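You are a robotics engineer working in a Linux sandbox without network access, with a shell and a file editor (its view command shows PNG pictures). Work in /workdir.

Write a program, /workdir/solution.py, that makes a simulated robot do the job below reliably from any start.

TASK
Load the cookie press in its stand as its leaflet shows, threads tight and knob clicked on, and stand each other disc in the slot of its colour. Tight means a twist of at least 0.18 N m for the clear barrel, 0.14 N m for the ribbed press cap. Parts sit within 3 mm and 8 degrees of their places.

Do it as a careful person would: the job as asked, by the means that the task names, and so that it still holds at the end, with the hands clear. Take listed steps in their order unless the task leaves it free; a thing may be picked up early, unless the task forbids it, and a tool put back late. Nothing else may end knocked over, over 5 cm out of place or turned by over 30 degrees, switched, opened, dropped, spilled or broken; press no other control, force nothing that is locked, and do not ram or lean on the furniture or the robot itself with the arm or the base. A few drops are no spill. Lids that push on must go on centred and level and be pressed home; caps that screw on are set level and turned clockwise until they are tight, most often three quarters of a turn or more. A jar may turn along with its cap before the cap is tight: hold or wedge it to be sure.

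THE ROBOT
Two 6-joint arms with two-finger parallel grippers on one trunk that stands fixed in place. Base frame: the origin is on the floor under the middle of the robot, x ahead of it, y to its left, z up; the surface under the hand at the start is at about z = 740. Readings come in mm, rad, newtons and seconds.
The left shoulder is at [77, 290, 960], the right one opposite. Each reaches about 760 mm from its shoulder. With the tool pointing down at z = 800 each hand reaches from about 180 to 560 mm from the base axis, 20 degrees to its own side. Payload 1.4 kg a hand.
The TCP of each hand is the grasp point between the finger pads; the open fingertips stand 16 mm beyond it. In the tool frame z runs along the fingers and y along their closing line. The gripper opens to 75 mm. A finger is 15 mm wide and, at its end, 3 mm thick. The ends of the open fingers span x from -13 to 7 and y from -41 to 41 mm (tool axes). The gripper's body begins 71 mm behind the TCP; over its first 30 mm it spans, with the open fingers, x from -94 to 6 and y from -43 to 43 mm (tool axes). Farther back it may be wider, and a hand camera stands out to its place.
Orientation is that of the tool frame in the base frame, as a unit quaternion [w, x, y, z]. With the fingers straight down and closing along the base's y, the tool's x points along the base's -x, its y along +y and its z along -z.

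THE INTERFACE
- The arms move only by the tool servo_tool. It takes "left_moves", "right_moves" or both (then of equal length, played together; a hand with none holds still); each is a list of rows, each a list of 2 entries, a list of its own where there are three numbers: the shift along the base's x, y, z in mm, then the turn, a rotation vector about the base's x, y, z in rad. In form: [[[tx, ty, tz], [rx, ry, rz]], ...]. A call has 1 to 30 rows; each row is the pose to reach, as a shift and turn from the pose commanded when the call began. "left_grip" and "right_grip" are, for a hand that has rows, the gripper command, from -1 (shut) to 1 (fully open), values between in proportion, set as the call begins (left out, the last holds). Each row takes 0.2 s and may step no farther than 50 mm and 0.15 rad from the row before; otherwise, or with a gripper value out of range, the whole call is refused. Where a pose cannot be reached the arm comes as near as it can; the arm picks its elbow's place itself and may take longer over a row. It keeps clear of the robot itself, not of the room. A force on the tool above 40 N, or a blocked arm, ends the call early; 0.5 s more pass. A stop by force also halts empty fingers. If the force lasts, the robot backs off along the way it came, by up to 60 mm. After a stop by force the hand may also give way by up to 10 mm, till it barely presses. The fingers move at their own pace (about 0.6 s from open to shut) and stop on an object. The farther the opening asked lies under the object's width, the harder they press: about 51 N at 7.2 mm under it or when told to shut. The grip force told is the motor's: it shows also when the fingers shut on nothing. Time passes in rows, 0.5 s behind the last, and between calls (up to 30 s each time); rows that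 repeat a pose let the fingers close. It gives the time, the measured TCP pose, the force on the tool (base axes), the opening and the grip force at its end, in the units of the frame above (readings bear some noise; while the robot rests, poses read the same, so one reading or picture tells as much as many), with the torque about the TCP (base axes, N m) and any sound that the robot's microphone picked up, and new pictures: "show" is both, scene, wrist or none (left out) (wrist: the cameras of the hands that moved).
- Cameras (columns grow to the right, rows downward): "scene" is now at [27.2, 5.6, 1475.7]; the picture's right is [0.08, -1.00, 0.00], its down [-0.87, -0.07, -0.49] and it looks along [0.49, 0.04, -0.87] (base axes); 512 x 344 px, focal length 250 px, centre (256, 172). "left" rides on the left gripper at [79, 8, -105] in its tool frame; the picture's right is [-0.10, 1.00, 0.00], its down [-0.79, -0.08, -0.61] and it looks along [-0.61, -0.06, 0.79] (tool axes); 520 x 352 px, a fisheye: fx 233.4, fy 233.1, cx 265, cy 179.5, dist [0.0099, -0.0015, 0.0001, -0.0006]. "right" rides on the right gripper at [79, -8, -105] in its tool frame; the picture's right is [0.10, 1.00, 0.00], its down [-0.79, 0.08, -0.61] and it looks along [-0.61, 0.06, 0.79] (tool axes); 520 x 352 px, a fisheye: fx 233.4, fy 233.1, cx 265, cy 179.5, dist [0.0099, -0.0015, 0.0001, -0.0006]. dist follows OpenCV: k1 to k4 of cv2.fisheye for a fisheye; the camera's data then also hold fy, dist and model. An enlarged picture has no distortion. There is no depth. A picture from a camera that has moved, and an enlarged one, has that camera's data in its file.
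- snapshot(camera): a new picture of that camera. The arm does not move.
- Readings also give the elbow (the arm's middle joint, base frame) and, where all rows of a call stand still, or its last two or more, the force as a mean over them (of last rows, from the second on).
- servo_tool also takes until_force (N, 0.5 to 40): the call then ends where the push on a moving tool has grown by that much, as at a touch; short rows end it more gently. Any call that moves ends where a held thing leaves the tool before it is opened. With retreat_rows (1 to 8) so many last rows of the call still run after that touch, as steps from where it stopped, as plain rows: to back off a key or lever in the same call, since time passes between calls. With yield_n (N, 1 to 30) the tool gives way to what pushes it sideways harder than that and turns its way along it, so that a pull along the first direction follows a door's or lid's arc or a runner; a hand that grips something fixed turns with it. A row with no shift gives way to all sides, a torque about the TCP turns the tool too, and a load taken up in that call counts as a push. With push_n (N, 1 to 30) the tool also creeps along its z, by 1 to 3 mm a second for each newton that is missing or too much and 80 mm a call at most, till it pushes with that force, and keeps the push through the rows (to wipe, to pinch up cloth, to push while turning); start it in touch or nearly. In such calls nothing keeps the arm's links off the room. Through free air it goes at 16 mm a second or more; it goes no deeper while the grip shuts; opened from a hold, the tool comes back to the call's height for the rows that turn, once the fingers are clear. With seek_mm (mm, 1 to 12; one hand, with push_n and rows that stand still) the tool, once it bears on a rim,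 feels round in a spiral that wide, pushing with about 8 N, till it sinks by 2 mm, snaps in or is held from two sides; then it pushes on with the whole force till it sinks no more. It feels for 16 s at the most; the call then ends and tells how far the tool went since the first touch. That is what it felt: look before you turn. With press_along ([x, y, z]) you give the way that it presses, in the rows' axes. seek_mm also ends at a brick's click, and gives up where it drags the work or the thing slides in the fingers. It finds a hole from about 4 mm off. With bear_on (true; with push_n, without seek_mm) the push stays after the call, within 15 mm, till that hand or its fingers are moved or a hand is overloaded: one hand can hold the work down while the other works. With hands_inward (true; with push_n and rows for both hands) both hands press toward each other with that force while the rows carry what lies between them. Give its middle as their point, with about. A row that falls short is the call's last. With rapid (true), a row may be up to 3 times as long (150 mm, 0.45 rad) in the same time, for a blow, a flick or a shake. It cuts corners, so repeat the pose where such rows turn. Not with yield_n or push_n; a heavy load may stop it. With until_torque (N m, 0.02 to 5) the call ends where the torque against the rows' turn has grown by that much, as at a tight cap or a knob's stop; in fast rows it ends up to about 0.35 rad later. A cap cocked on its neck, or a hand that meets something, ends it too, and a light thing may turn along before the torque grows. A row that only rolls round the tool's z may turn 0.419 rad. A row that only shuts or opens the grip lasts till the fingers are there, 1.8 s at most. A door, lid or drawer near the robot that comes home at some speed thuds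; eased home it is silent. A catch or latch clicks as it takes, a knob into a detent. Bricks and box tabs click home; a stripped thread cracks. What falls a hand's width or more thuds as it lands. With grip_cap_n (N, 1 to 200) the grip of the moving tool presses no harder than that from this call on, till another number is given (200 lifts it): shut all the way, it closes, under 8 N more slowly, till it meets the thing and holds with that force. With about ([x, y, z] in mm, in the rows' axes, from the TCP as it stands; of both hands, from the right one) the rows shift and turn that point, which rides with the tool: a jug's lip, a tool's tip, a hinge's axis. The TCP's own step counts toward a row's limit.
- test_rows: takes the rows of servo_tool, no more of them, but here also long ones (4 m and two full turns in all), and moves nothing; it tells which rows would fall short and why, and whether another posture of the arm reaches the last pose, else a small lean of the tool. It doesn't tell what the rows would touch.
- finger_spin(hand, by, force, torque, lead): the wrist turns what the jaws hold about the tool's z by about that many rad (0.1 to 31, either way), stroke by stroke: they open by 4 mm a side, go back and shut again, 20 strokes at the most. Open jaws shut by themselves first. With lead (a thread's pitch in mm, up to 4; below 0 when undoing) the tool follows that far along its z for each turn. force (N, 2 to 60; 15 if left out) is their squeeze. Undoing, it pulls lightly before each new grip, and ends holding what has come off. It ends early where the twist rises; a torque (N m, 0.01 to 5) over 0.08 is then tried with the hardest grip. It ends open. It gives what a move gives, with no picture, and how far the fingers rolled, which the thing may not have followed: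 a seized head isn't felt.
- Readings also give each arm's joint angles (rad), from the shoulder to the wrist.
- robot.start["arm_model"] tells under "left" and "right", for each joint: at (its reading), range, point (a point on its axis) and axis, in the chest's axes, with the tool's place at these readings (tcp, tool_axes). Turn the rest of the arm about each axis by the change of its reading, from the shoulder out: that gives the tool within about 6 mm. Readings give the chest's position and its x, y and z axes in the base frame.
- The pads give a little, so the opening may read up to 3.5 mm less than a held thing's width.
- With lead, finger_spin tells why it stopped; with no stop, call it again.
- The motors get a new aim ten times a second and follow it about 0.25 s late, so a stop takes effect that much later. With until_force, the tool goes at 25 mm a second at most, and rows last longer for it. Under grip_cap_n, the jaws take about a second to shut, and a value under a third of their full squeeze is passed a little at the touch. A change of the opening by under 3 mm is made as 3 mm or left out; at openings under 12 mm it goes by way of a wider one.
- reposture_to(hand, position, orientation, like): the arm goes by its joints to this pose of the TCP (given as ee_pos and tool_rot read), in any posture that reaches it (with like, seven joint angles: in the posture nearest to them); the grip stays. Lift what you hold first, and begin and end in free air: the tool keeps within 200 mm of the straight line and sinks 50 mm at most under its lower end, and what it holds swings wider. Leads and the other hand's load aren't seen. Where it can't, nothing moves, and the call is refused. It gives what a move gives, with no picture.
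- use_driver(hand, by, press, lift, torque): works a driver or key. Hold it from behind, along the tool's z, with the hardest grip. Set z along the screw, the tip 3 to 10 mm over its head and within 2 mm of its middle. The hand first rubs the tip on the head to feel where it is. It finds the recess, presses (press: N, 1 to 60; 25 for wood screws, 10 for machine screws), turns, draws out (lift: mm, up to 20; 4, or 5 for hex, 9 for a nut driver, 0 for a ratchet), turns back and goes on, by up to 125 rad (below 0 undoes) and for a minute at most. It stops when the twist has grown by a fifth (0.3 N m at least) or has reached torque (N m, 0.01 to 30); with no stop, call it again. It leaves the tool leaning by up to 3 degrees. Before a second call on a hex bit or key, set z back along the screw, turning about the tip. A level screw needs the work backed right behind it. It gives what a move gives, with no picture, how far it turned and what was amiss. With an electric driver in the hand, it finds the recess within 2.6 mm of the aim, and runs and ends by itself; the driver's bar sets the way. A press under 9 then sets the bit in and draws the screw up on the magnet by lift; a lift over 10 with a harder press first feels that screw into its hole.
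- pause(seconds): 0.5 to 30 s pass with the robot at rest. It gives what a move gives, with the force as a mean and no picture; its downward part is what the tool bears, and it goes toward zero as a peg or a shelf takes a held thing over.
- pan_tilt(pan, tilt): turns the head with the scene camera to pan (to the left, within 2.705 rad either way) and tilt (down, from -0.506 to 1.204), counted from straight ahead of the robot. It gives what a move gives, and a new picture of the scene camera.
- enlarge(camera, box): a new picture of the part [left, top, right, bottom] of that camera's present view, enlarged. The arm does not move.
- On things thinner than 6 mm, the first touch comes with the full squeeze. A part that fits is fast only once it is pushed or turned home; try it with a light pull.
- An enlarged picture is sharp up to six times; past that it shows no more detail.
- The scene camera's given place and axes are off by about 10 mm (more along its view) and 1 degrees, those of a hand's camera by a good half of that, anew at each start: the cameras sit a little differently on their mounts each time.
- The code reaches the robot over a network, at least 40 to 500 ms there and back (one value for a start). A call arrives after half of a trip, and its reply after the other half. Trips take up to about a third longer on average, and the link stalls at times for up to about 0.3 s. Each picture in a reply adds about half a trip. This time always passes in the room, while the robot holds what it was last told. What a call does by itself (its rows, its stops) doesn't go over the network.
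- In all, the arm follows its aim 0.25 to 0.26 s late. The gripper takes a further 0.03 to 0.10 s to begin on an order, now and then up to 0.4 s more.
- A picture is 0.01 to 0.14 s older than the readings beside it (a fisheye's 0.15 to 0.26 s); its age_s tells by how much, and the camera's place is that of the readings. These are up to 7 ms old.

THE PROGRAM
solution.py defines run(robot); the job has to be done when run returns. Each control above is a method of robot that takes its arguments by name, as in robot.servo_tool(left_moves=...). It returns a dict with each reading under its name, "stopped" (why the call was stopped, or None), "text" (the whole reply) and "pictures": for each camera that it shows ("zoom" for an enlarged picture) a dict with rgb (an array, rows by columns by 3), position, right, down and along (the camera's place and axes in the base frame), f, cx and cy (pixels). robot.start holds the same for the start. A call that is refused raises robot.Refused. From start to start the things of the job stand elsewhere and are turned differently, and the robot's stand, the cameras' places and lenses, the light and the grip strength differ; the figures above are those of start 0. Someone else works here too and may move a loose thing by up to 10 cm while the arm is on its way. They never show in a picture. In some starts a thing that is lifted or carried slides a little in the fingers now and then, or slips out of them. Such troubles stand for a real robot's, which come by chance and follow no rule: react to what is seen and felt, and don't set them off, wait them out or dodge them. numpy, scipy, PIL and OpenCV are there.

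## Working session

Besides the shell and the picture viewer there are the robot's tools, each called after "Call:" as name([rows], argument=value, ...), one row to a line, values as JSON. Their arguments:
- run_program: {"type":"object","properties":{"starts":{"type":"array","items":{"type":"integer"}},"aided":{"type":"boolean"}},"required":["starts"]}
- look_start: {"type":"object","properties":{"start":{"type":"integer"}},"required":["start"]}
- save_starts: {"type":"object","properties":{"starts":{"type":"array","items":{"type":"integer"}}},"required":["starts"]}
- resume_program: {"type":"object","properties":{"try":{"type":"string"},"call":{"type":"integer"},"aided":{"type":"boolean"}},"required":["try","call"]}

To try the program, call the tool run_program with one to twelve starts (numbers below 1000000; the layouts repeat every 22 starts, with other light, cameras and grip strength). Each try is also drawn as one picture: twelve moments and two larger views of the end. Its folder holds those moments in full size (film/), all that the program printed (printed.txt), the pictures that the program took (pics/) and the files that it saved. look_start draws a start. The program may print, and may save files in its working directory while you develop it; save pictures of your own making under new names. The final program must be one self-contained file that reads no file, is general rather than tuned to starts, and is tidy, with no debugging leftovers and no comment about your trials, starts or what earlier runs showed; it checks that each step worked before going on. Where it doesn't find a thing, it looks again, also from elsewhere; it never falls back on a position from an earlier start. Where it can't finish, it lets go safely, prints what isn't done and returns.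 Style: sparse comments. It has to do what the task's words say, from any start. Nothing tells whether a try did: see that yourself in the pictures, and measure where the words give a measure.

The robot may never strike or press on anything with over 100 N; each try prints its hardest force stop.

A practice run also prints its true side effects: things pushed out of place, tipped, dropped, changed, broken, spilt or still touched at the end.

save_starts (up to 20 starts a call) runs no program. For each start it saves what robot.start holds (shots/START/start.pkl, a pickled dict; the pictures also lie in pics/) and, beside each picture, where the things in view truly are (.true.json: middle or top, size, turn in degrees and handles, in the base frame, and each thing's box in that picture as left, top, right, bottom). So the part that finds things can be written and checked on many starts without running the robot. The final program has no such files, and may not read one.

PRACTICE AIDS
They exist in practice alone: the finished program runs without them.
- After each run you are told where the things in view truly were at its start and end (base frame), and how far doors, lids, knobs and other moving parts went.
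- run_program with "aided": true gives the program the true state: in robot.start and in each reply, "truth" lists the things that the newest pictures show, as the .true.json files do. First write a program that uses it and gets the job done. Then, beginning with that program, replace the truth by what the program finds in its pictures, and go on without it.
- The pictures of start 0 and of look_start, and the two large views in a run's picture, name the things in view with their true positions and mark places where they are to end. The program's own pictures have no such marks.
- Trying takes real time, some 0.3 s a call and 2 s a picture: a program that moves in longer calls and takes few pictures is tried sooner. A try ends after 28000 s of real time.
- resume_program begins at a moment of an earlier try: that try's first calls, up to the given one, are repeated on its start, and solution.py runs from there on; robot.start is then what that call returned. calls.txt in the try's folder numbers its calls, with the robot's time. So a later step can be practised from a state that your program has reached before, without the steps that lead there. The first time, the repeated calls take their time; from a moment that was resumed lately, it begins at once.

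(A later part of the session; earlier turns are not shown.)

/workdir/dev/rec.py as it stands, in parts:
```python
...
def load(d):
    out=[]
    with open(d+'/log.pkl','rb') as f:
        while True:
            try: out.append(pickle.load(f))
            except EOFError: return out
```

View /tmp/a.png

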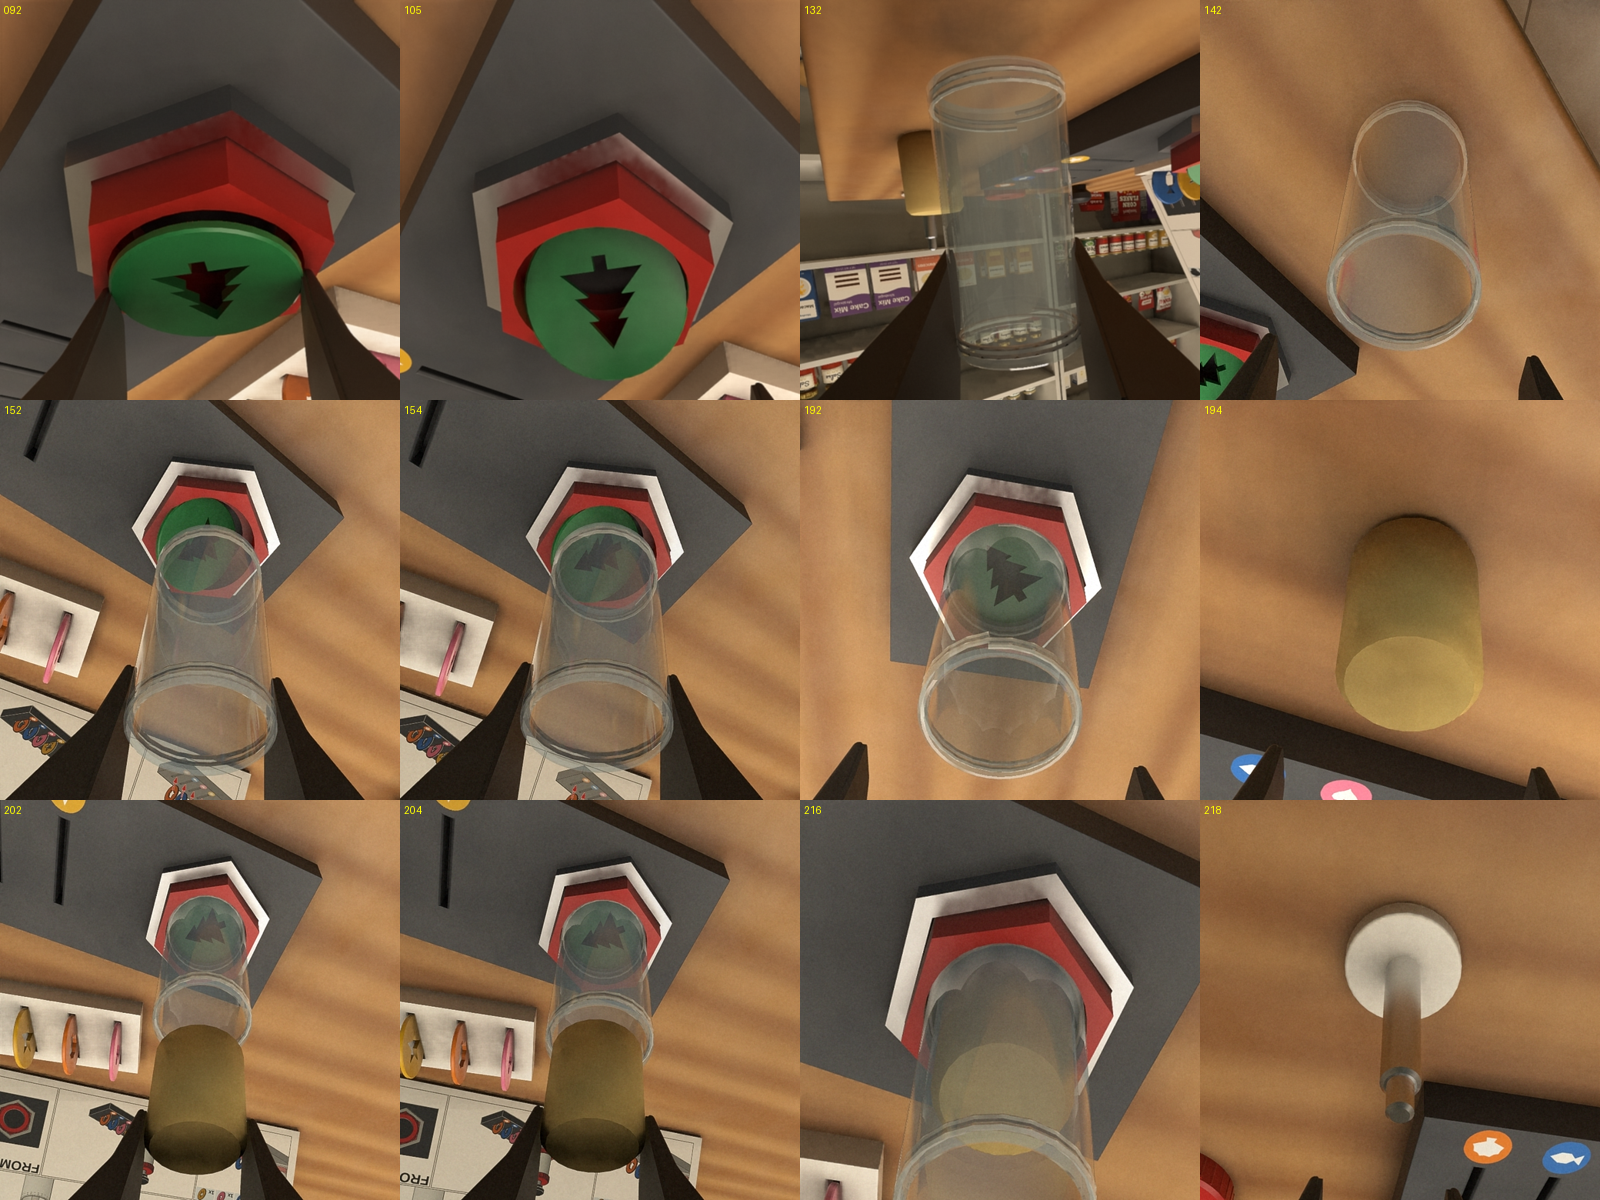

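```bash
cd /workdir && . dev/env && cat dev/path.py dev/rec.py | head -70; grep -h "seated tree disc" runs/0{3,4}*/notes.txt | wc -l; grep "seated tree disc" runs/0{3,4}*/notes.txt | sed 's#runs/##; s#/notes.txt:##' | cut -c1-110 | tail -130 | awk '{print $1,$7,$8,$9,$10,$11,$12,$13}' | column -c 200
```

```text
import sys
from rec import load
log=load('/workdir/runs/'+sys.argv[1]);last=None
for i,(k,kw,r,t) in enumerate(log):
    if r.get('pictures'):
        tr=[([int(c) for c in x['centre']],x['tilt'],x['yaw']) for x in r.get('truth') or [] if sys.argv[2] in x['name']]
        if tr and tr!=last and i>=int(sys.argv[3]): print(i,round(r.get('time_s',0)),tr)
        last=tr or last
import pickle,os
class Rec:
    """Wraps the robot and stores every call and reply."""
    def __init__(s,robot):
        s._r=robot;s.start=robot.start;s.Refused=robot.Refused;s.n=0;s.time=robot.start['time_s'];s.tag=None
        s._f=open('log.pkl','wb');pickle.dump(('start',{},robot.start,None),s._f);s._f.flush()
    def __getattr__(s,name):
        f=getattr(s._r,name)
        def call(**kw):
            s.n+=1;r=f(**kw);s.time=r.get('time_s',s.time)
            pickle.dump((name,kw,r,s.tag),s._f);s._f.flush();s.tag=None
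            return r
        return call
def load(d):
    out=[]
    with open(d+'/log.pkl','rb') as f:
        while True:
            try: out.append(pickle.load(f))
            except EOFError: return out
89bash: column: command not found
```

```bash
cd /workdir && . dev/env && cat > /tmp/q8.py <<'E'
import glob,re,os,sys
from rec import load
for d in sorted(glob.glob('/workdir/runs/0[34]*_start*')):
    if not os.path.exists(d+'/log.pkl') or not os.path.exists(d+'/notes.txt'): continue
    L=[l for l in open(d+'/notes.txt') if 'seated tree disc' in l or 'trimmed' in l]
    if not L: continue
    try: log=load(d)
    except Exception as e: print(d,e); continue
    out=[]
    for l in L:
        n=int(l.split()[0])
        if 'trimmed' in l: out.append(' '.join(l.split()[2:9])); continue
        tr=None
        for k,kw,r,t in log[n-1:n+12]:
            x=[x for x in (r.get('truth') or []) if 'tree' in x['name']]
            if x: tr=x[0]; break
        out.append(' '.join(l.split()[5:])+(' TRUE z %.1f tilt %.0f'%(tr['centre'][2],tr['tilt']) if tr else ' TRUE ?'))
    print(os.path.basename(d),' | '.join(out))
E
python3 /tmp/q8.py > /tmp/q8.txt; grep -c . /tmp/q8.txt; grep -v "tilt 0$" /tmp/q8.txt | cut -c1-260; echo; grep "tilt 0$" /tmp/q8.txt | awk -F'|' '{print $(NF-1)"|"$NF}' | awk '{print $2,$3,$4,$5,$6,$7}' | tr '\n' ';'
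```

```text
81
041_start115 trimmed [0.3 0.0 4.3|-0.2 -0.1 0.0] [0.0, | sup 0.05/4 [-0.5 -0.1 -0.5|-0.0 -0.0 -0.0] TRUE z 784.0 tilt 15 | sup 0.18/11 [-0.1 -0.1 0.7|0.0 0.7 -0.0] TRUE z 784.0 tilt 15 | sup 0.13/8 [-0.2 -0.0 0.8|-0.3 -0.4 -0.0] TRUE z 784.0 tilt 15 | sup 0.09

0.64/49 [-0.4 0.2 13.3|0.5 2.3 0.0];0.71/44 [-0.0 0.0 1.3|-0.6 0.1 -0.0];0.55/36 [0.4 -0.7 -2.0|-1.2 -0.6 -0.0];0.58/38 [0.4 -0.1 -0.3|0.4 -1.9 -0.0];0.77/44 [0.6 -0.0 0.4|1.4 -0.5 0.0];0.65/41 [0.2 -0.4 0.0|-2.0 -0.5 -0.0];0.60/46 [-0.2 0.3 13.1|0.5 2.1 0.0];0.64/34 [0.3 -0.1 11.4|-0.6 -0.7 0.0];0.56/35 [0.6 -0.5 -1.5|-1.2 -1.9 -0.0];0.73/43 [0.7 -0.3 -0.0|-0.4 -0.5 -0.0];0.87/33 [-0.0 -0.3 0.2|-0.3 0.6 -0.0];0.65/43 [0.4 -0.3 -0.0|-1.6 -0.3 -0.0];0.77/36 [0.1 -0.3 0.2|-0.2 -1.1 -0.0];0.65/40 [0.8 0.0 -0.1|-1.8 -0.9 -0.0];0.57/37 [0.5 -0.4 -1.4|-0.5 -0.4 -0.0];0.69/47 [0.2 -0.6 0.3|0.5 -1.1 -0.0];0.60/37 [0.1 -0.5 -0.1|-1.3 -0.1 -0.0];0.83/50 [-0.5 0.6 1.1|0.5 -0.1 0.0];0.54/29 [0.6 0.1 11.5|-0.7 -0.2 0.0];0.50/40 [0.4 -0.1 -1.3|1.0 -1.2 -0.0];0.83/45 [0.3 0.3 0.0|-0.3 -0.7 -0.0];0.76/42 [-0.1 -0.6 -0.1|-1.2 -1.4 -0.0];0.73/45 [-0.3 0.7 0.4|0.1 -1.1 0.0];0.66/40 [0.1 -0.3 0.4|0.2 -0.9 0.0];0.66/43 [0.6 -0.0 0.3|1.4 -0.7 0.0];0.74/45 [0.1 -0.8 0.4|-0.3 -0.6 -0.0];0.62/40 [0.2 -0.1 -0.2|1.0 -1.3 0.0];0.84/49 [-0.8 -0.4 0.5|-0.3 0.3 -0.0];0.58/39 [0.5 -0.6 -1.7|-1.2 -0.7 -0.0];0.60/48 [-0.2 -0.4 -0.1|0.8 -0.0 0.0];0.86/36 [-0.5 -0.4 0.4|0.1 -0.6 -0.0];sup 0.54/35 [0.1 -0.7 -1.8|0.3 -1.5;0.72/44 [-0.2 -0.4 0.4|-0.0 -0.2 -0.0];0.67/43 [0.3 0.8 0.1|-0.6 -0.4 -0.0];0.82/49 [-0.3 -0.7 0.6|-0.3 0.3 -0.0];0.79/37 [0.1 -0.3 0.4|-0.6 -0.8 -0.0];0.61/38 [0.2 -0.7 -0.5|-0.1 -1.2 -0.0];0.86/37 [0.2 0.2 0.7|-0.2 -0.3 0.0];0.57/39 [0.8 0.2 -0.2|-0.7 -0.7 -0.0];0.54/37 [0.8 -0.4 -1.0|-0.2 -2.7 -0.0];0.79/49 [-0.5 -0.6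 0.7|-0.3 0.4 -0.0];0.55/36 [0.2 -0.5 -0.6|0.3 -1.8 -0.0];0.76/41 [0.0 0.1 0.5|0.3 0.2 0.0];0.34/20 [0.7 0.2 11.9|-0.1 0.3 0.0];0.55/46 [0.5 0.3 1.0|1.0 1.3 0.0];0.78/36 [-0.1 -0.5 0.2|-0.3 -1.0 -0.0];0.61/46 [-0.5 0.0 13.1|0.6 2.2 0.0];0.82/45 [0.2 -0.0 0.3|-0.5 -1.3 -0.0];0.66/42 [0.0 0.2 1.1|0.4 -0.9 -0.0];0.69/43 [0.2 0.8 0.3|-0.7 -0.8 -0.0];0.88/37 [-0.0 -0.1 0.5|0.1 -0.4 -0.0];0.63/39 [0.0 -0.6 -0.9|-1.2 -0.8 -0.0];0.71/42 [-0.5 0.4 0.4|1.2 -0.7 -0.0];0.67/39 [0.1 -1.0 -1.1|-0.9 0.1 -0.0];0.70/43 [0.3 0.1 -0.2|-1.5 0.3 -0.0];0.78/42 [0.4 0.2 0.1|0.2 -1.7 -0.0];0.92/34 [0.2 -0.2 0.5|-0.6 0.7 -0.0];0.78/50 [0.1 -0.5 1.0|0.3 0.0 0.0];0.90/35 [0.5 -0.3 0.1|-0.3 0.2 -0.0];0.55/37 [0.7 -0.3 -0.3|0.8 -1.7 0.0];0.65/40 [0.4 0.1 -0.0|-1.2 -0.7 -0.0];0.53/33 [0.6 -0.3 -0.7|-0.8 -1.2 -0.0];0.66/40 [0.2 -0.5 -0.4|1.1 -1.3 -0.0];0.72/42 [0.9 0.0 -0.9|-0.6 -1.1 0.0];0.41/23 [0.5 0.1 11.8|-0.3 0.1 0.0];0.68/43 [0.2 -0.6 0.1|0.2 -1.2 -0.0];0.79/38 [0.3 -0.3 0.6|-1.0 -0.2 -0.0];0.61/46 [-0.3 0.1 13.0|0.6 2.2 0.0];0.80/43 [-0.1 -0.2 0.0|0.2 -1.1 -0.0];0.65/40 [-0.3 0.5 0.6|1.2 -0.5 0.0];0.59/39 [0.8 -0.1 -0.2|-1.1 -0.6 -0.0];sup 0.43/29 [-0.2 0.1 0.3|0.6 0.3;0.83/34 [0.1 -0.2 -0.0|-0.4 0.8 -0.0];0.47/36 [0.6 -0.1 -1.5|-1.3 -1.5 -0.0];0.67/41 [0.7 -0.2 -0.3|0.8 0.3 -0.0];0.74/43 [-0.1 -0.4 -0.4|-1.0 0.7 -0.0];0.60/37 [0.2 0.1 0.0|-1.5 -0.7 -0.0];0.74/43 [0.7 0.1 0.5|-1.5 -0.5 -0.0];0.80/35 [-0.3 -0.1 0.8|-0.3 0.5 0.0];0.77/44 [0.4 -0.1 0.1|0.3 -1.4 -0.0];
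```

```bash
cd /workdir && cat src/world.py src/plan.py
```

```text
from arm import *
from functools import lru_cache


def shell(r, z0, z1, gap=7.0):
    """Points over the side and top of an upright cylinder."""
    rings = [(r, z) for z in np.linspace(z0, z1, int((z1 - z0) / gap) + 2)] + [(a, z1) for a in np.arange(0, r - 3, gap)]
    return np.vstack([spokes(int(6.3 * a / gap) + 1) * a + z * UP for a, z in rings])


def lattice(low, high, gap):
    axes = [np.linspace(a, b, int(np.ceil((b - a) / gap)) + 1) for a, b in zip(low, high)]
    return np.stack(np.meshgrid(*axes), -1).reshape(-1, 3)


def level(T):
    return pose([*T[:2, 3], TABLE], rz(np.arctan2(T[1, 0], T[0, 0])))


FACE = np.array([(x, z) for z in np.arange(15.35, -8, -0.5)
                 for x in np.arange(4.75, np.interp(z, [-34, 1, 15.6], [-49, -21.3, -6]), -0.5)])


TILTS = (0, 8, 16, 24, 32, 38, 44, 48, 52, -12)
STEEP = (57, 62, -21, -30, -38, -46, -54, -62)
ACROSS = (-90, -75, 75, 90)


class Grip:
    """A way to hold a part: the tool's pose in the part's frame, and the width between the pads."""

    def __init__(self, G, width, tilt, kind, risk=0.0):
        self.G, self.width, self.tilt, self.kind = G, width, tilt, kind
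        self.cost, self.failures = (min(abs(tilt), 90 - abs(tilt)) / 40)**2 + risk, 0

    def moved(self, T):
        other = copy(self)
        other.G = T @ self.G
        return other

    def holds(self, opening):
        return max(self.width - 4.5, 1) < opening < self.width + 3


def from_above(width, low, high, tilts=TILTS, yaw=0, risk=0.0):
    """The pads hold an upright part between two heights, their lowest corner at low."""
    grips = []
    for tilt in tilts:
        R = hand(0, tilt)
        P = FACE[:, :1] * R[:, 0] + FACE[:, 1:] * R[:, 2]
        z = low + 0.25 - P[:, 2].min()
        touching = P[P[:, 2] + z <= min(high, low + 9)]
        grips.append(Grip(pose(R=rz(np.radians(yaw))) @ pose([-touching[:, 0].mean(), 0, z], R), width, tilt, 'above', risk))
    return grips


def from_side(width, z, tilts, pad=(-0.5, 0, 11), risk=2.5):
    """A point of the pads lies on the part's axis at height z."""
    return [Grip(pose(z * UP - hand(0, tilt) @ pad, hand(0, tilt)), width, tilt, 'side', risk) for tilt in tilts]


def by_faces(depth):
    return Grip(pose([24 - depth + 15.6, 0, 1.5], np.array([[0, 0, -1], [-1, 0, 0], [0, 1, 0]])), 3.0, 0, 'faces')


class Part:
    """rests gives the height of the part's middle for each lean, in degrees, at which it can rest."""

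    def __init__(self, name, shape, cover, rests, force, turns=24, either_way=False):
        self.name, self.shape, self.rests, self.force, self.either_way = name, shape, rests, force, either_way
        self.radius, _, self.height = np.max(cover, axis=0)
        self.points = np.vstack([shell(*c) for c in cover])
        self.body = np.vstack([spokes(12) * r * 1.02 + z * UP for r, *ends in cover for z in ends])
        self.planes = solid(self.body)
        self.cover = [drum(r + 1, a, b) for r, a, b in cover]
        self.flip = pose(self.height * UP, rx(np.pi))
        self.likes = [pose(R=rz(2 * np.pi * k / turns)) for k in range(turns)]
        if either_way:
            self.likes += [S @ self.flip for S in self.likes]
        self.T = self.seat = self.slot = None
        self.grips, self.rivals, self.doubt, self.hunts = [], [], 0.12, 0
        self.home = self.sent = self.astray = self.cocked = self.examined = self.ends_known = self.disowned = False

    def centre(self, T=None):
        return apply(self.T if T is None else T, self.height / 2 * UP)

    def doubtful(self):
        """Whether this is the barrel lying on its side, with its top not yet told from its foot."""
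        return self.name == 'clear barrel' and self.T is not None and abs(self.T[2, 2]) < 0.5 and not self.ends_known

    def found_at(self, T):
        same = self.T is not None and T is not None and np.linalg.norm(self.centre() - self.centre(T)) < 15
        self.ends_known &= same and abs(T[:3, 2] @ self.T[:3, 2]) > 0.9
        self.T = T @ self.flip if self.ends_known and T[:3, 2] @ self.T[:3, 2] < 0 else T
        self.examined = False

    def resting(self, lean, yaw=0):
        T = pose(R=rz(np.radians(yaw)) @ ry(np.radians(lean))) @ pose(-self.height / 2 * UP)
        return pose(self.rests.get(lean, -apply(T, self.body)[:, 2].min()) * UP) @ T


SPARES = {'star disc': WARM, 'heart disc': BLUE, 'fish disc': COOL, 'shell disc': WARM}


def make_parts():
    def any_side(width, low, high, middle):
        return from_above(width, low, high) + from_above(width, low, high, STEEP, risk=2.5) + from_side(width, middle, ACROSS)

    ring = Part('nozzle ring', ring_shape(), [(32, 0, 21)], {0: 10.5, 90: 28.3, 180: 10.5}, 25, 6)
    ring.grips = from_above(56.5, 10.5, 21, yaw=30) + from_above(65, 10.5, 21, (44, 48, 52, -38, -46), risk=4)
    ring.grips += from_side(65, 10.5, ACROSS)
    tree = Part('tree disc', disc_shape(GREEN), [(24, 0, 3)], {0: 1.5}, 12)
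    tree.grips = from_above(48, 0.3, 3)
    barrel = Part('clear barrel', barrel_shape(), [(24, 0, 95)], {0: 47.5, 90: 24}, 40)
    barrel.grips = from_above(48, 74, 95) + from_side(48, 66, (-62, -54, -46, 46, 54, 62), (-1, 0, 8), 0)
    barrel.grips += from_side(48, 50, ACROSS)
    dough = Part('dough log', dough_shape(), [(19.5, 0, 50)], {0: 25, 90: 19.5}, 4, either_way=True)
    dough.grips = any_side(39, 38, 47, 25)
    piston = Part('piston', piston_shape(), [(20, 0, 7), (6, 7, 67), (4, 67, 78)], {0: 39, 103: 12.7}, 25)
    piston.grips = from_above(12, 53, 67) + from_side(12, 55, (-62, -54, 54, 60, 66)) + from_side(12, 40, ACROSS)
    cap = Part('press cap', cap_shape(), [(29, 0, 17)], {0: 8.5, 90: 29, 180: 8.5}, 40)
    cap.grips = any_side(58, 3, 15, 8)
    knob = Part('palm knob', knob_shape(), [(11.6, 0, 14), (19, 14, 24), (9, 24, 28)], {0: 14, 63: 16.8, 90: 19, 180: 14}, 40)
    knob.grips = any_side(38, 12.5, 23.4, 18.5)
    for part, grips in ((ring, ring.grips), (barrel, barrel.grips), (cap, cap.grips), (knob, any_side(38, 3.5, 14, 9.5))):
        part.grips = part.grips + [g.moved(part.flip) for g in grips if abs(g.tilt) < 70]
    spares = [Part(name, disc_shape(colour), [(24, 0, 3)], {0: 1.5, 90: 24}, 15, 48, True) for name, colour in SPARES.items()]
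    for spare in spares:
        spare.grips = [by_faces(13)] + from_side(48, 1.5, (-90, -75, -60, -52, -45, -38, 38, 45, 52, 60, 75), risk=0.7)
        spare.grips += from_above(48, 0.3, 3, (0, 16, 32, 38, 44), risk=1.5)
    return {p.name: p for p in (ring, tree, barrel, dough, piston, cap, knob, *spares)}


def box(x, y, z):
    return np.array([(a, b, c) for a in x for b in y for c in z], float)


class Hull:
    """Convex pieces, for quick distances to points."""

    def __init__(self, pieces):
        planes = [solid(p) for p in pieces]
        self.planes, self.first = np.vstack(planes), np.cumsum([0] + [len(p) for p in planes[:-1]])
        self.corners = np.vstack(pieces)

    def distance(self, P):
        return np.maximum.reduceat(P @ self.planes[:, :3].T + self.planes[:, 3], self.first, axis=1).min(initial=99)


@lru_cache(None)
def hand_hull(width, side):
    sections = [(15.6, -6, 3), (1, -21.5, 5), (-11, -31, 7), (-34, -49, 15.5), (-71, -90, 30)]
    pieces = [np.vstack([box((back, 5), (k * width / 2, k * (width / 2 + thick)), (z,)) for z, back, thick in pair])
              for k in (-1, 1) for pair in (sections[:2], sections[1:4], sections[3:])]
    y = 8 if side == 'left' else -8
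    camera = apply(pose((79, y, -105), ry(-0.66)), box((-16, 16), (-16, 16), (-29, 2)))
    return Hull(pieces + [box((-100, 12), (-52, 52), (-135, -65)), box((-85, -3), (-42, 42), (-205, -135)),
                          camera, box((0, 85), (y / 2 - 13, y / 2 + 13), (-140, -104))])


POCKETS = 36.0 * np.arange(4) - 54


def standing(x, z):
    """A disc on its rim with its middle at x and height z, facing along x."""
    return pose([x - 1.5, 0, z], ry(np.pi / 2))


def pocket(k):
    return standing(POCKETS[k], 29)


class World:
    """Where everything is, as far as it is known."""

    def __init__(self, belief):
        self.belief, self.parts = belief, make_parts()
        self.fixtures = {'robot': np.vstack([lattice((160, -430, 760), (160, 430, 895), 15),
                                             lattice((0, -430, 895), (160, 430, 895), 20)])}
        self.stand_points = np.vstack([lattice((-140, -48, DECK), (140, 48, DECK), 8),
                                       spokes(36) * 36 + SOCKET + 8 * UP])
        self.holder = self.table = self.rest = None
        self.slots, self.lodgers, self.pockets = {}, {}, {}

    def settle(self):
        """Parts that sit in the stand or the holder go along with it."""
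        for part in self.parts.values():
            if part.seat is not None:
                part.T = self.belief.stand() @ part.seat
        for k, part in self.pockets.items():
            part.T = self.holder @ pocket(k)

    def loose(self, part):
        return part.seat is None and part not in self.pockets.values()

    def track_rest(self):
        """The disc rest is known by the tree disc that lies on it."""
        disc = self.parts['tree disc']
        if disc.T is not None and disc.seat is None and abs(disc.T[2, 3] - TABLE - 18) < (1.5 if disc.astray else 5):
            self.rest = level(disc.T)

    def on_rest(self, part):
        return self.rest is not None and part.T is not None and np.linalg.norm(part.centre() - apply(self.rest, 19.5 * UP)) < 14

    def ground(self, P, margin=0):
        """The height of what lies under these points: the stand, the holder, the disc rest or the table."""
        height = np.full(len(P), TABLE)
        for T, half, top in ((self.rest, (8, 8), 18), (self.holder, (72, 32), 18), (self.belief.stand(), (140, 48), DECK)):
            if T is not None:
                height[(np.abs(apply(inv(T), P)[:, :2]) < np.add(half, margin)).all(1)] = TABLE + top
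        return height

    def misfit(self, part, T):
        """How far a part at T would be sunk into the ground, or hang over it."""
        P = apply(T, np.vstack([part.body, part.points]))
        return max((self.ground(P, -4) - P[:, 2]).max(), (P[:, 2] - self.ground(P, 4)).min(), 0)

    def unseat(self, part):
        part.T = part.seat = None
        self.lodgers, self.pockets = ({k: p for k, p in places.items() if p is not part}
                                      for places in (self.lodgers, self.pockets))

    def obstacles(self, *leave):
        """Points on all but these parts, and but the surface that a stray one of them lies on."""
        tops = apply(self.belief.stand(), self.stand_points)
        if self.holder is not None:
            tops = np.vstack([tops, apply(self.holder, lattice((-72, -32, 18), (72, 32, 18), 8))])
        for p in leave:
            if p.astray and p.T is not None and self.loose(p):
                low = apply(p.T, p.body)[:, 2].min()
                tops = tops[(np.linalg.norm(tops - p.centre(), axis=1) > 55) | (tops[:, 2] > low + 4)]
        parts = [apply(p.T, p.points) for p in self.parts.values() if p.T is not None and p not in leave]
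        return np.vstack([*self.fixtures.values(), tops, *parts])

    def screens(self, part):
        """The solids that may hide a part from a hand's camera."""
        solids = placed(self.belief.stand(), [prism(rectangle(140, 48), 0, DECK - 2.5)])
        if self.holder is not None:
            solids += placed(self.holder, [prism(rectangle(72, 32), 0, 15.5)])
        return solids + [s for p in self.parts.values() if p.T is not None and p is not part
                         and np.linalg.norm(p.centre() - part.centre()) < 200 for s in placed(p.T, p.cover)]


# the robot keeps the gripper's housing in front of or above this edge of its trunk
TRUNK = np.array([170, 0, 925])
HOUSING = np.vstack([lattice((-95, y, -135), (5, y, -66), 35) for y in (-61, 61)])


def clearance(side, q, T, width, points, load=None):
    """Room between the obstacles and an arm whose tool is at T. load is a held part with its pose in the tool."""
    hull = hand_hull(int(width), side)
    near = points[np.abs(points - apply(T, (-20, 0, -60))).max(1) < 260]
    P = apply(inv(T), near)
    heights = apply(T, hull.corners)[:, 2] - TABLE
    room = [hull.distance(P[np.abs(P - (0, 0, -95)).max(1) < 150]), heights[hull.corners[:, 2] < -20].min()]
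    if heights.min() < -0.6:
        return heights.min()
    read, joints, _ = fk(side, q)
    room.append(((apply(read, HOUSING) - TRUNK) * [1, 0, 1] + [0, abs(read[1, 3]) - 520, 0]).max(1).min())
    for centre in (joints[3], joints[4], 0.7 * joints[3] + 0.3 * joints[2]):
        room.append(np.linalg.norm(near - centre, axis=1).min(initial=199) - 48)
    if load is not None:
        part, H = load
        P = apply(inv(H), P)
        P = P[np.abs(P).max(1) < 140]
        room += [(P @ part.planes[:, :3].T + part.planes[:, 3]).max(1).min(initial=99),
                 apply(T @ H, part.body)[:, 2].min() - TABLE]
    return min(room)


def strain(q, spare):
    """How awkward a posture is; infinite if it can't be taken."""
    margin = np.minimum(q - LOW, HIGH - q).min()
    if spare < 1 or margin < 0.04:
        return np.inf
    stretch = (max(55 - spare, 0) / 25)**2 + (max(9 - spare, 0) / 4)**2
    return stretch + (max(0.2 - margin, 0) / 0.12)**2 + 0.25 * q[5]**2 + 0.8 * q[4]**2


def opening_for(grip):
    return float(np.clip(grip.width + 19, 27, 75))


def pose_cost(arm, T, width, points, rise, limit=np.inf):
    """The cost of having the tool at T and of coming down to it from rise above."""
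    if T[2, 2] > -0.35:
        return np.inf
    stops = [(S, *arm.joints(S, rough=True)) for S in (T, pose(rise * UP) @ T)]
    cost = max(strain(q, spare + 5 * i) for i, (_, q, spare) in enumerate(stops)) + 3 * T[2, 1]**2
    if cost >= limit:
        return np.inf
    room = min(clearance(arm.side, q, S, width, points) for S, q, _ in stops)
    return np.inf if room < 2.5 else cost + (max(13 - room, 0) / 5)**2


def unseen(arm, tool, part, screens):
    """The share of a resting part that the hand's camera can't see."""
    return hidden(apply(part.T, part.body), (tool @ arm.mount)[:3, 3], screens).mean()


def raised(arm, T, z):
    """Joint readings for the tool at height z or higher over T, drawn toward the shoulder where it must be."""
    inward = (SH[arm.side] - T[:3, 3]) * [1, 1, 0]
    for back in (0, 30, 60, 100, 150, 200):
        q, spare = arm.joints(pose(max(z - T[2, 3], 0) * UP + back * inward / np.linalg.norm(inward)) @ T, rough=True)
        q = np.clip(q, LOW + 0.04, HIGH - 0.04)
        if spare > 12:
            break
    return q


WAYS = np.vstack([UP, spokes(8), (spokes(8) + UP) * 0.7])


def route(arm, goal, width, points, load=None):
    """Joint stops that bring the arm to the goal clear of everything, or None."""
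    def place(q):
        return arm.tool_at(q, rough=True)

    def room(q):
        return clearance(arm.side, q, place(q), width, points, load)

    def way_out(q):
        stops = [q]
        while room(stops[-1]) < 26 and len(stops) < 9:
            steps = [np.clip(arm.joints(pose(12 * d) @ place(stops[-1]), rough=True)[0], LOW + 0.02, HIGH - 0.02) for d in WAYS]
            stops.append(max(steps, key=room))
        return stops

    def free(stops, wanted, slope):
        fine = [q for a, b in zip(stops, stops[1:]) for q in np.linspace(a, b, int(np.abs(b - a).max() / 0.04) + 2)[1:]]
        spots = np.array([place(q)[:3, 3] for q in fine])
        needs = np.minimum(wanted, np.minimum(*(r - 1 + slope * np.linalg.norm(spots - T[:3, 3], axis=1) for r, T in ends)))
        return all(room(fine[i]) >= needs[i] for i in np.argsort(np.arange(len(fine)) % 4, kind='stable'))

    def links(first, last):
        yield []
        for z in (830, 860, 895, 935, 980, 1030):
            a, b, middle = (raised(arm, place(q), z) for q in (first, last, (first + last) / 2))
            yield from ([middle], [a], [b], [a, b], [a, middle, b])
        rng = np.random.default_rng(0)
        for _ in range(40):
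            a, b = (raised(arm, T, T[2, 3] + rng.uniform(0, 90)) for T in map(place, (first, last)))
            yield [a, np.clip((a + b) / 2 + [0, -0.5, 0, 0, 0, 0] + rng.normal(0, 0.25, 6), LOW + 0.1, HIGH - 0.1), b]

    ends = [(room(q), place(q)) for q in (arm.q, goal)]
    for escape, wanted, slope in ((False, 22, 0.2), (True, 22, 0.12), (True, 11, 0.03)):
        out, back = (way_out(q) if escape else [q] for q in (arm.q, goal))
        for via in links(out[-1], back[-1]):
            if free(out + via + back[::-1], wanted, slope):
                return out[1:] + via + back[::-1]
    return None
from survey import *

# for each part of the press: the height of its seat above the deck, and how far above that it first meets a rim
STACK = {'nozzle ring': (0.0, 8.0), 'tree disc': (6.5, 14.5), 'clear barrel': (9.5, 11.5), 'dough log': (9.5, 95.0),
         'piston': (59.5, 45.0), 'press cap': (93.5, 33.0), 'palm knob': (126.5, 11.0)}
# parts that are let go above their seat, as the fingers can't follow them in
SHORT = {'tree disc': 14.6, 'dough log': 58.5}
TWIST = {'clear barrel': 0.18, 'press cap': 0.14}
FASTENED = (*TWIST, 'palm knob')
PITCH = 3.0
TIPS = box((-6, 5), (-20, 20), (15.6,))


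def seat_of(world, part, slot=None):
    """A part's place in the stand's frame, and how far above it the part first meets a rim."""
    if part.name in HUES:
        return standing(SLOTS[world.slots[part.name] if slot is None else slot], 32), 14.0
    height, entry = STACK[part.name]
    return pose(SOCKET + height * UP), entry


def rise_over(part, T, tool):
    """How far to lift the tool so that its fingertips are well above the part at T."""
    return apply(T, part.body)[:, 2].max() + 26 - apply(tool, (0, 0, 15.6))[2]


class Option:
    def __init__(self, cost, arm, grip, like):
        self.cost, self.arm, self.grip, self.like = cost, arm, grip, like


def options_at(arms, part, T, points, grips, rise=None, drawback=lambda arm, grip, tool: 0):
    """For each arm and grip, the best way to have the part in hand at T."""
    table = {}
    for arm in arms:
        for grip in grips:
            best = Option(np.inf, arm, grip, None)
            for like in part.likes:
                tool = T @ like @ grip.G
                cost = pose_cost(arm, tool, opening_for(grip), points, rise or rise_over(part, T, tool), best.cost)
                if cost < best.cost:
                    cost += drawback(arm, grip, tool)
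                if cost < best.cost:
                    best = Option(cost, arm, grip, like)
            if best.like is not None:
                best.cost += grip.cost
                table[arm, grip] = best
    return table


def take_options(world, arms, part, points):
    def drawback(arm, grip, tool):
        corners = apply(tool, hand_hull(int(opening_for(grip)), arm.side).corners)
        too_low = apply(tool, TIPS)[:, 2].min() < apply(part.T, part.body)[:, 2].min() - 2 and not world.on_rest(part)
        if too_low or part.astray and (corners[:, 2] < world.ground(corners) - 3).any():
            return np.inf
        blind = world.loose(part) and unseen(arm, lifted(tool, rise_over(part, part.T, tool)), part, screens)
        return 4 * blind**2 + 4 * grip.failures

    screens = world.screens(part)
    return options_at(arms, part, part.T, points, part.grips, drawback=drawback)


def stroke_range(arm, grip, T, points):
    """The turns in degrees, either way from the part's pose T, that the hand can make with it."""
    ends = []
    for way in (1, -1):
        angle = 0
        while abs(angle) < 100 and pose_cost(arm, swivelled(T, T[:3, 3], [angle + 10 * way])[0] @ grip.G,
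                                             opening_for(grip), points, 0) < 4.5:
            angle += 10 * way
        ends.append(angle)
    return ends


def seat_options(world, arms, part, slot=None):
    seat, entry = seat_of(world, part, slot)
    short = SHORT.get(part.name, 0)
    T, points = pose((short + 11) * UP) @ world.belief.stand() @ seat, world.obstacles(part)
    grips = [g for g in part.grips if g.kind == 'above' or part.name not in FASTENED]
    table = options_at(arms, part, T, points, grips, entry - short + 8)
    for o in table.values():
        if part.name in TWIST:
            o.cost += (70 / max(np.ptp(stroke_range(o.arm, o.grip, T @ o.like, points)), 10))**2
        if part.name in FASTENED:
            o.cost += (o.grip.tilt / 40)**4
    return table


def free_spots(world, arms, part, radius):
    """A few open places on the table: one for both arms, and one nearer to each."""
    points = world.obstacles(part)
    grid = np.array([p for p in lattice((260, -420, TABLE), (600, 420, TABLE), 20)
                     if cv2.pointPolygonTest(world.table, tuple(p[:2]), True) > 55])
    room = cKDTree(points[:, :2]).query(grid[:, :2])[0] - radius
    crowding = (np.maximum(55 - room, 0) / 18)**2 + 1e3 * (room < 14)
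    far = [((np.linalg.norm((grid - SH[a.side])[:, :2], axis=1) - 400) / 90)**2 for a in arms]
    spots = []
    for cost in (np.maximum(*far), np.maximum(*far), *far):
        cost = cost + crowding + sum(1e3 * (np.linalg.norm(grid - s, axis=1) < 70) for s in spots)
        if cost.min() < 1e3:
            spots.append(grid[cost.argmin()])
    return spots


class Move:
    """One carry: to the part's seat, or to a stop on the way, which is a pose on the table or a slot of the stand."""

    def __init__(self, here, there, extra=0.0, spot=None, slot=None):
        costs = {k: here[k].cost + there[k].cost for k in here if k in there}
        best = min(costs, key=costs.get, default=None)
        self.cost, self.take, self.leave = costs.get(best, np.inf) + extra, here.get(best), there.get(best)
        self.spot, self.slot = spot, slot


def cheapest(moves):
    return min(moves, key=lambda m: m.cost, default=Move({}, {}))


def other_slots(world, part):
    """The free slots in which a disc may wait: not its own, nor the one that is needed to clear its own."""
    k = world.slots[part.name]
    while world.lodgers.get(k, part) is not part:
        k = world.slots[world.lodgers[k].name]
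    return [j for j in range(4) if j not in world.lodgers and j != k]


def stops_for(world, arms, part, points, any_way):
    """Places to leave a part at on its way, each with its options there and what stopping there costs."""
    stops, rests = [], [pose()]
    if part.name in HUES:
        owners = {world.slots[name]: world.parts[name] for name in HUES}
        stops = [(seat_options(world, arms, part, k), dict(slot=k, extra=3.5 + 3 * (owners[k].seat is not None)))
                 for k in other_slots(world, part)]
        rests = rests if any_way and part.astray else []
    elif any_way and (part.astray or part.name == 'clear barrel'):
        rests += [part.resting(lean, yaw) for lean in part.rests if 80 < lean < 110 for yaw in range(0, 360, 30)]
        rests += [part.flip] if 180 in part.rests or part.name == 'clear barrel' else []
    places = [free_spots(world, arms, part, part.radius + extra) for extra in (0, 30)]
    spots = [pose(p) @ rest for rest in rests for p in places[int(abs(rest[2, 2]) < 0.5)]]
    rest_free = world.rest is not None and not any(map(world.on_rest, world.parts.values()))
    if part.name in HUES and (part.astray or not stops) and rest_free:
        spots.append(lifted(world.rest, 18))
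    return stops + [(options_at(arms, part, T, points, part.grips), dict(spot=T, extra=3.5)) for T in spots]


def plan_move(world, arms, part, here=None, aside=False):
    """The next carry of a part. Aside, it is to a stop in any case; a doubtful barrel is laid where it can be seen."""
    points = world.obstacles(part)
    here = here or take_options(world, arms, part, points)
    if part.doubtful():
        lying = cheapest(Move(here, stop, **kind) for stop, kind in stops_for(world, arms, part, points, True)
                         if abs(kind['spot'][2, 2]) < 0.5)
        if lying.cost < 30:
            return lying
    there = seat_options(world, arms, part)
    best = cheapest([] if aside else [Move(here, there)])
    for any_way, bearable in ((False, 5), (True, 1e3)):
        if best.cost > bearable:
            stops = stops_for(world, arms, part, points, any_way)
            onward = [Move(stop, there).cost + kind['extra'] for stop, kind in stops]
            hops = np.array([[Move(stop, other).cost + kind['extra'] for other, _ in stops] for stop, kind in stops])
            for _ in stops[:3]:
                onward = np.minimum(onward, (hops + onward).min(1))
            best = cheapest([best] + [Move(here, stop, **dict(kind, extra=c)) for (stop, kind), c in zip(stops, onward)])
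    return best


def hindrance(world, arms, part):
    """How much the finished press will stand in the way of taking this spare disc."""
    press = [world.parts[name] for name in STACK]
    tower = [apply(world.belief.stand() @ seat_of(world, p)[0], p.points) for p in press]
    points = world.obstacles(part, *press)
    free, later = (min((o.cost for o in options_at(arms, part, part.T, P, part.grips[:1]).values()), default=99)
                   for P in (points, np.vstack([points] + tower)))
    return later - free


def in_the_way(world, arms, part):
    """The loose parts that had better go before the hand goes for this one."""
    def cost(gone):
        options = options_at(arms, part, part.T, world.obstacles(part, *gone), part.grips).values()
        return min((o.cost for o in options), default=99) + 2.5 * len(gone)

    distance = {p: np.linalg.norm(p.centre() - part.centre()) for p in world.parts.values()
                if p is not part and p.T is not None and p.seat is None}
    gone = [p for p in sorted(distance, key=distance.get) if distance[p] < 280] if cost([]) > 5 else []
    for p in gone[::-1]:
        gone = min([q for q in gone if q is not p], gone, key=cost)
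    return min([], gone, key=cost)
```

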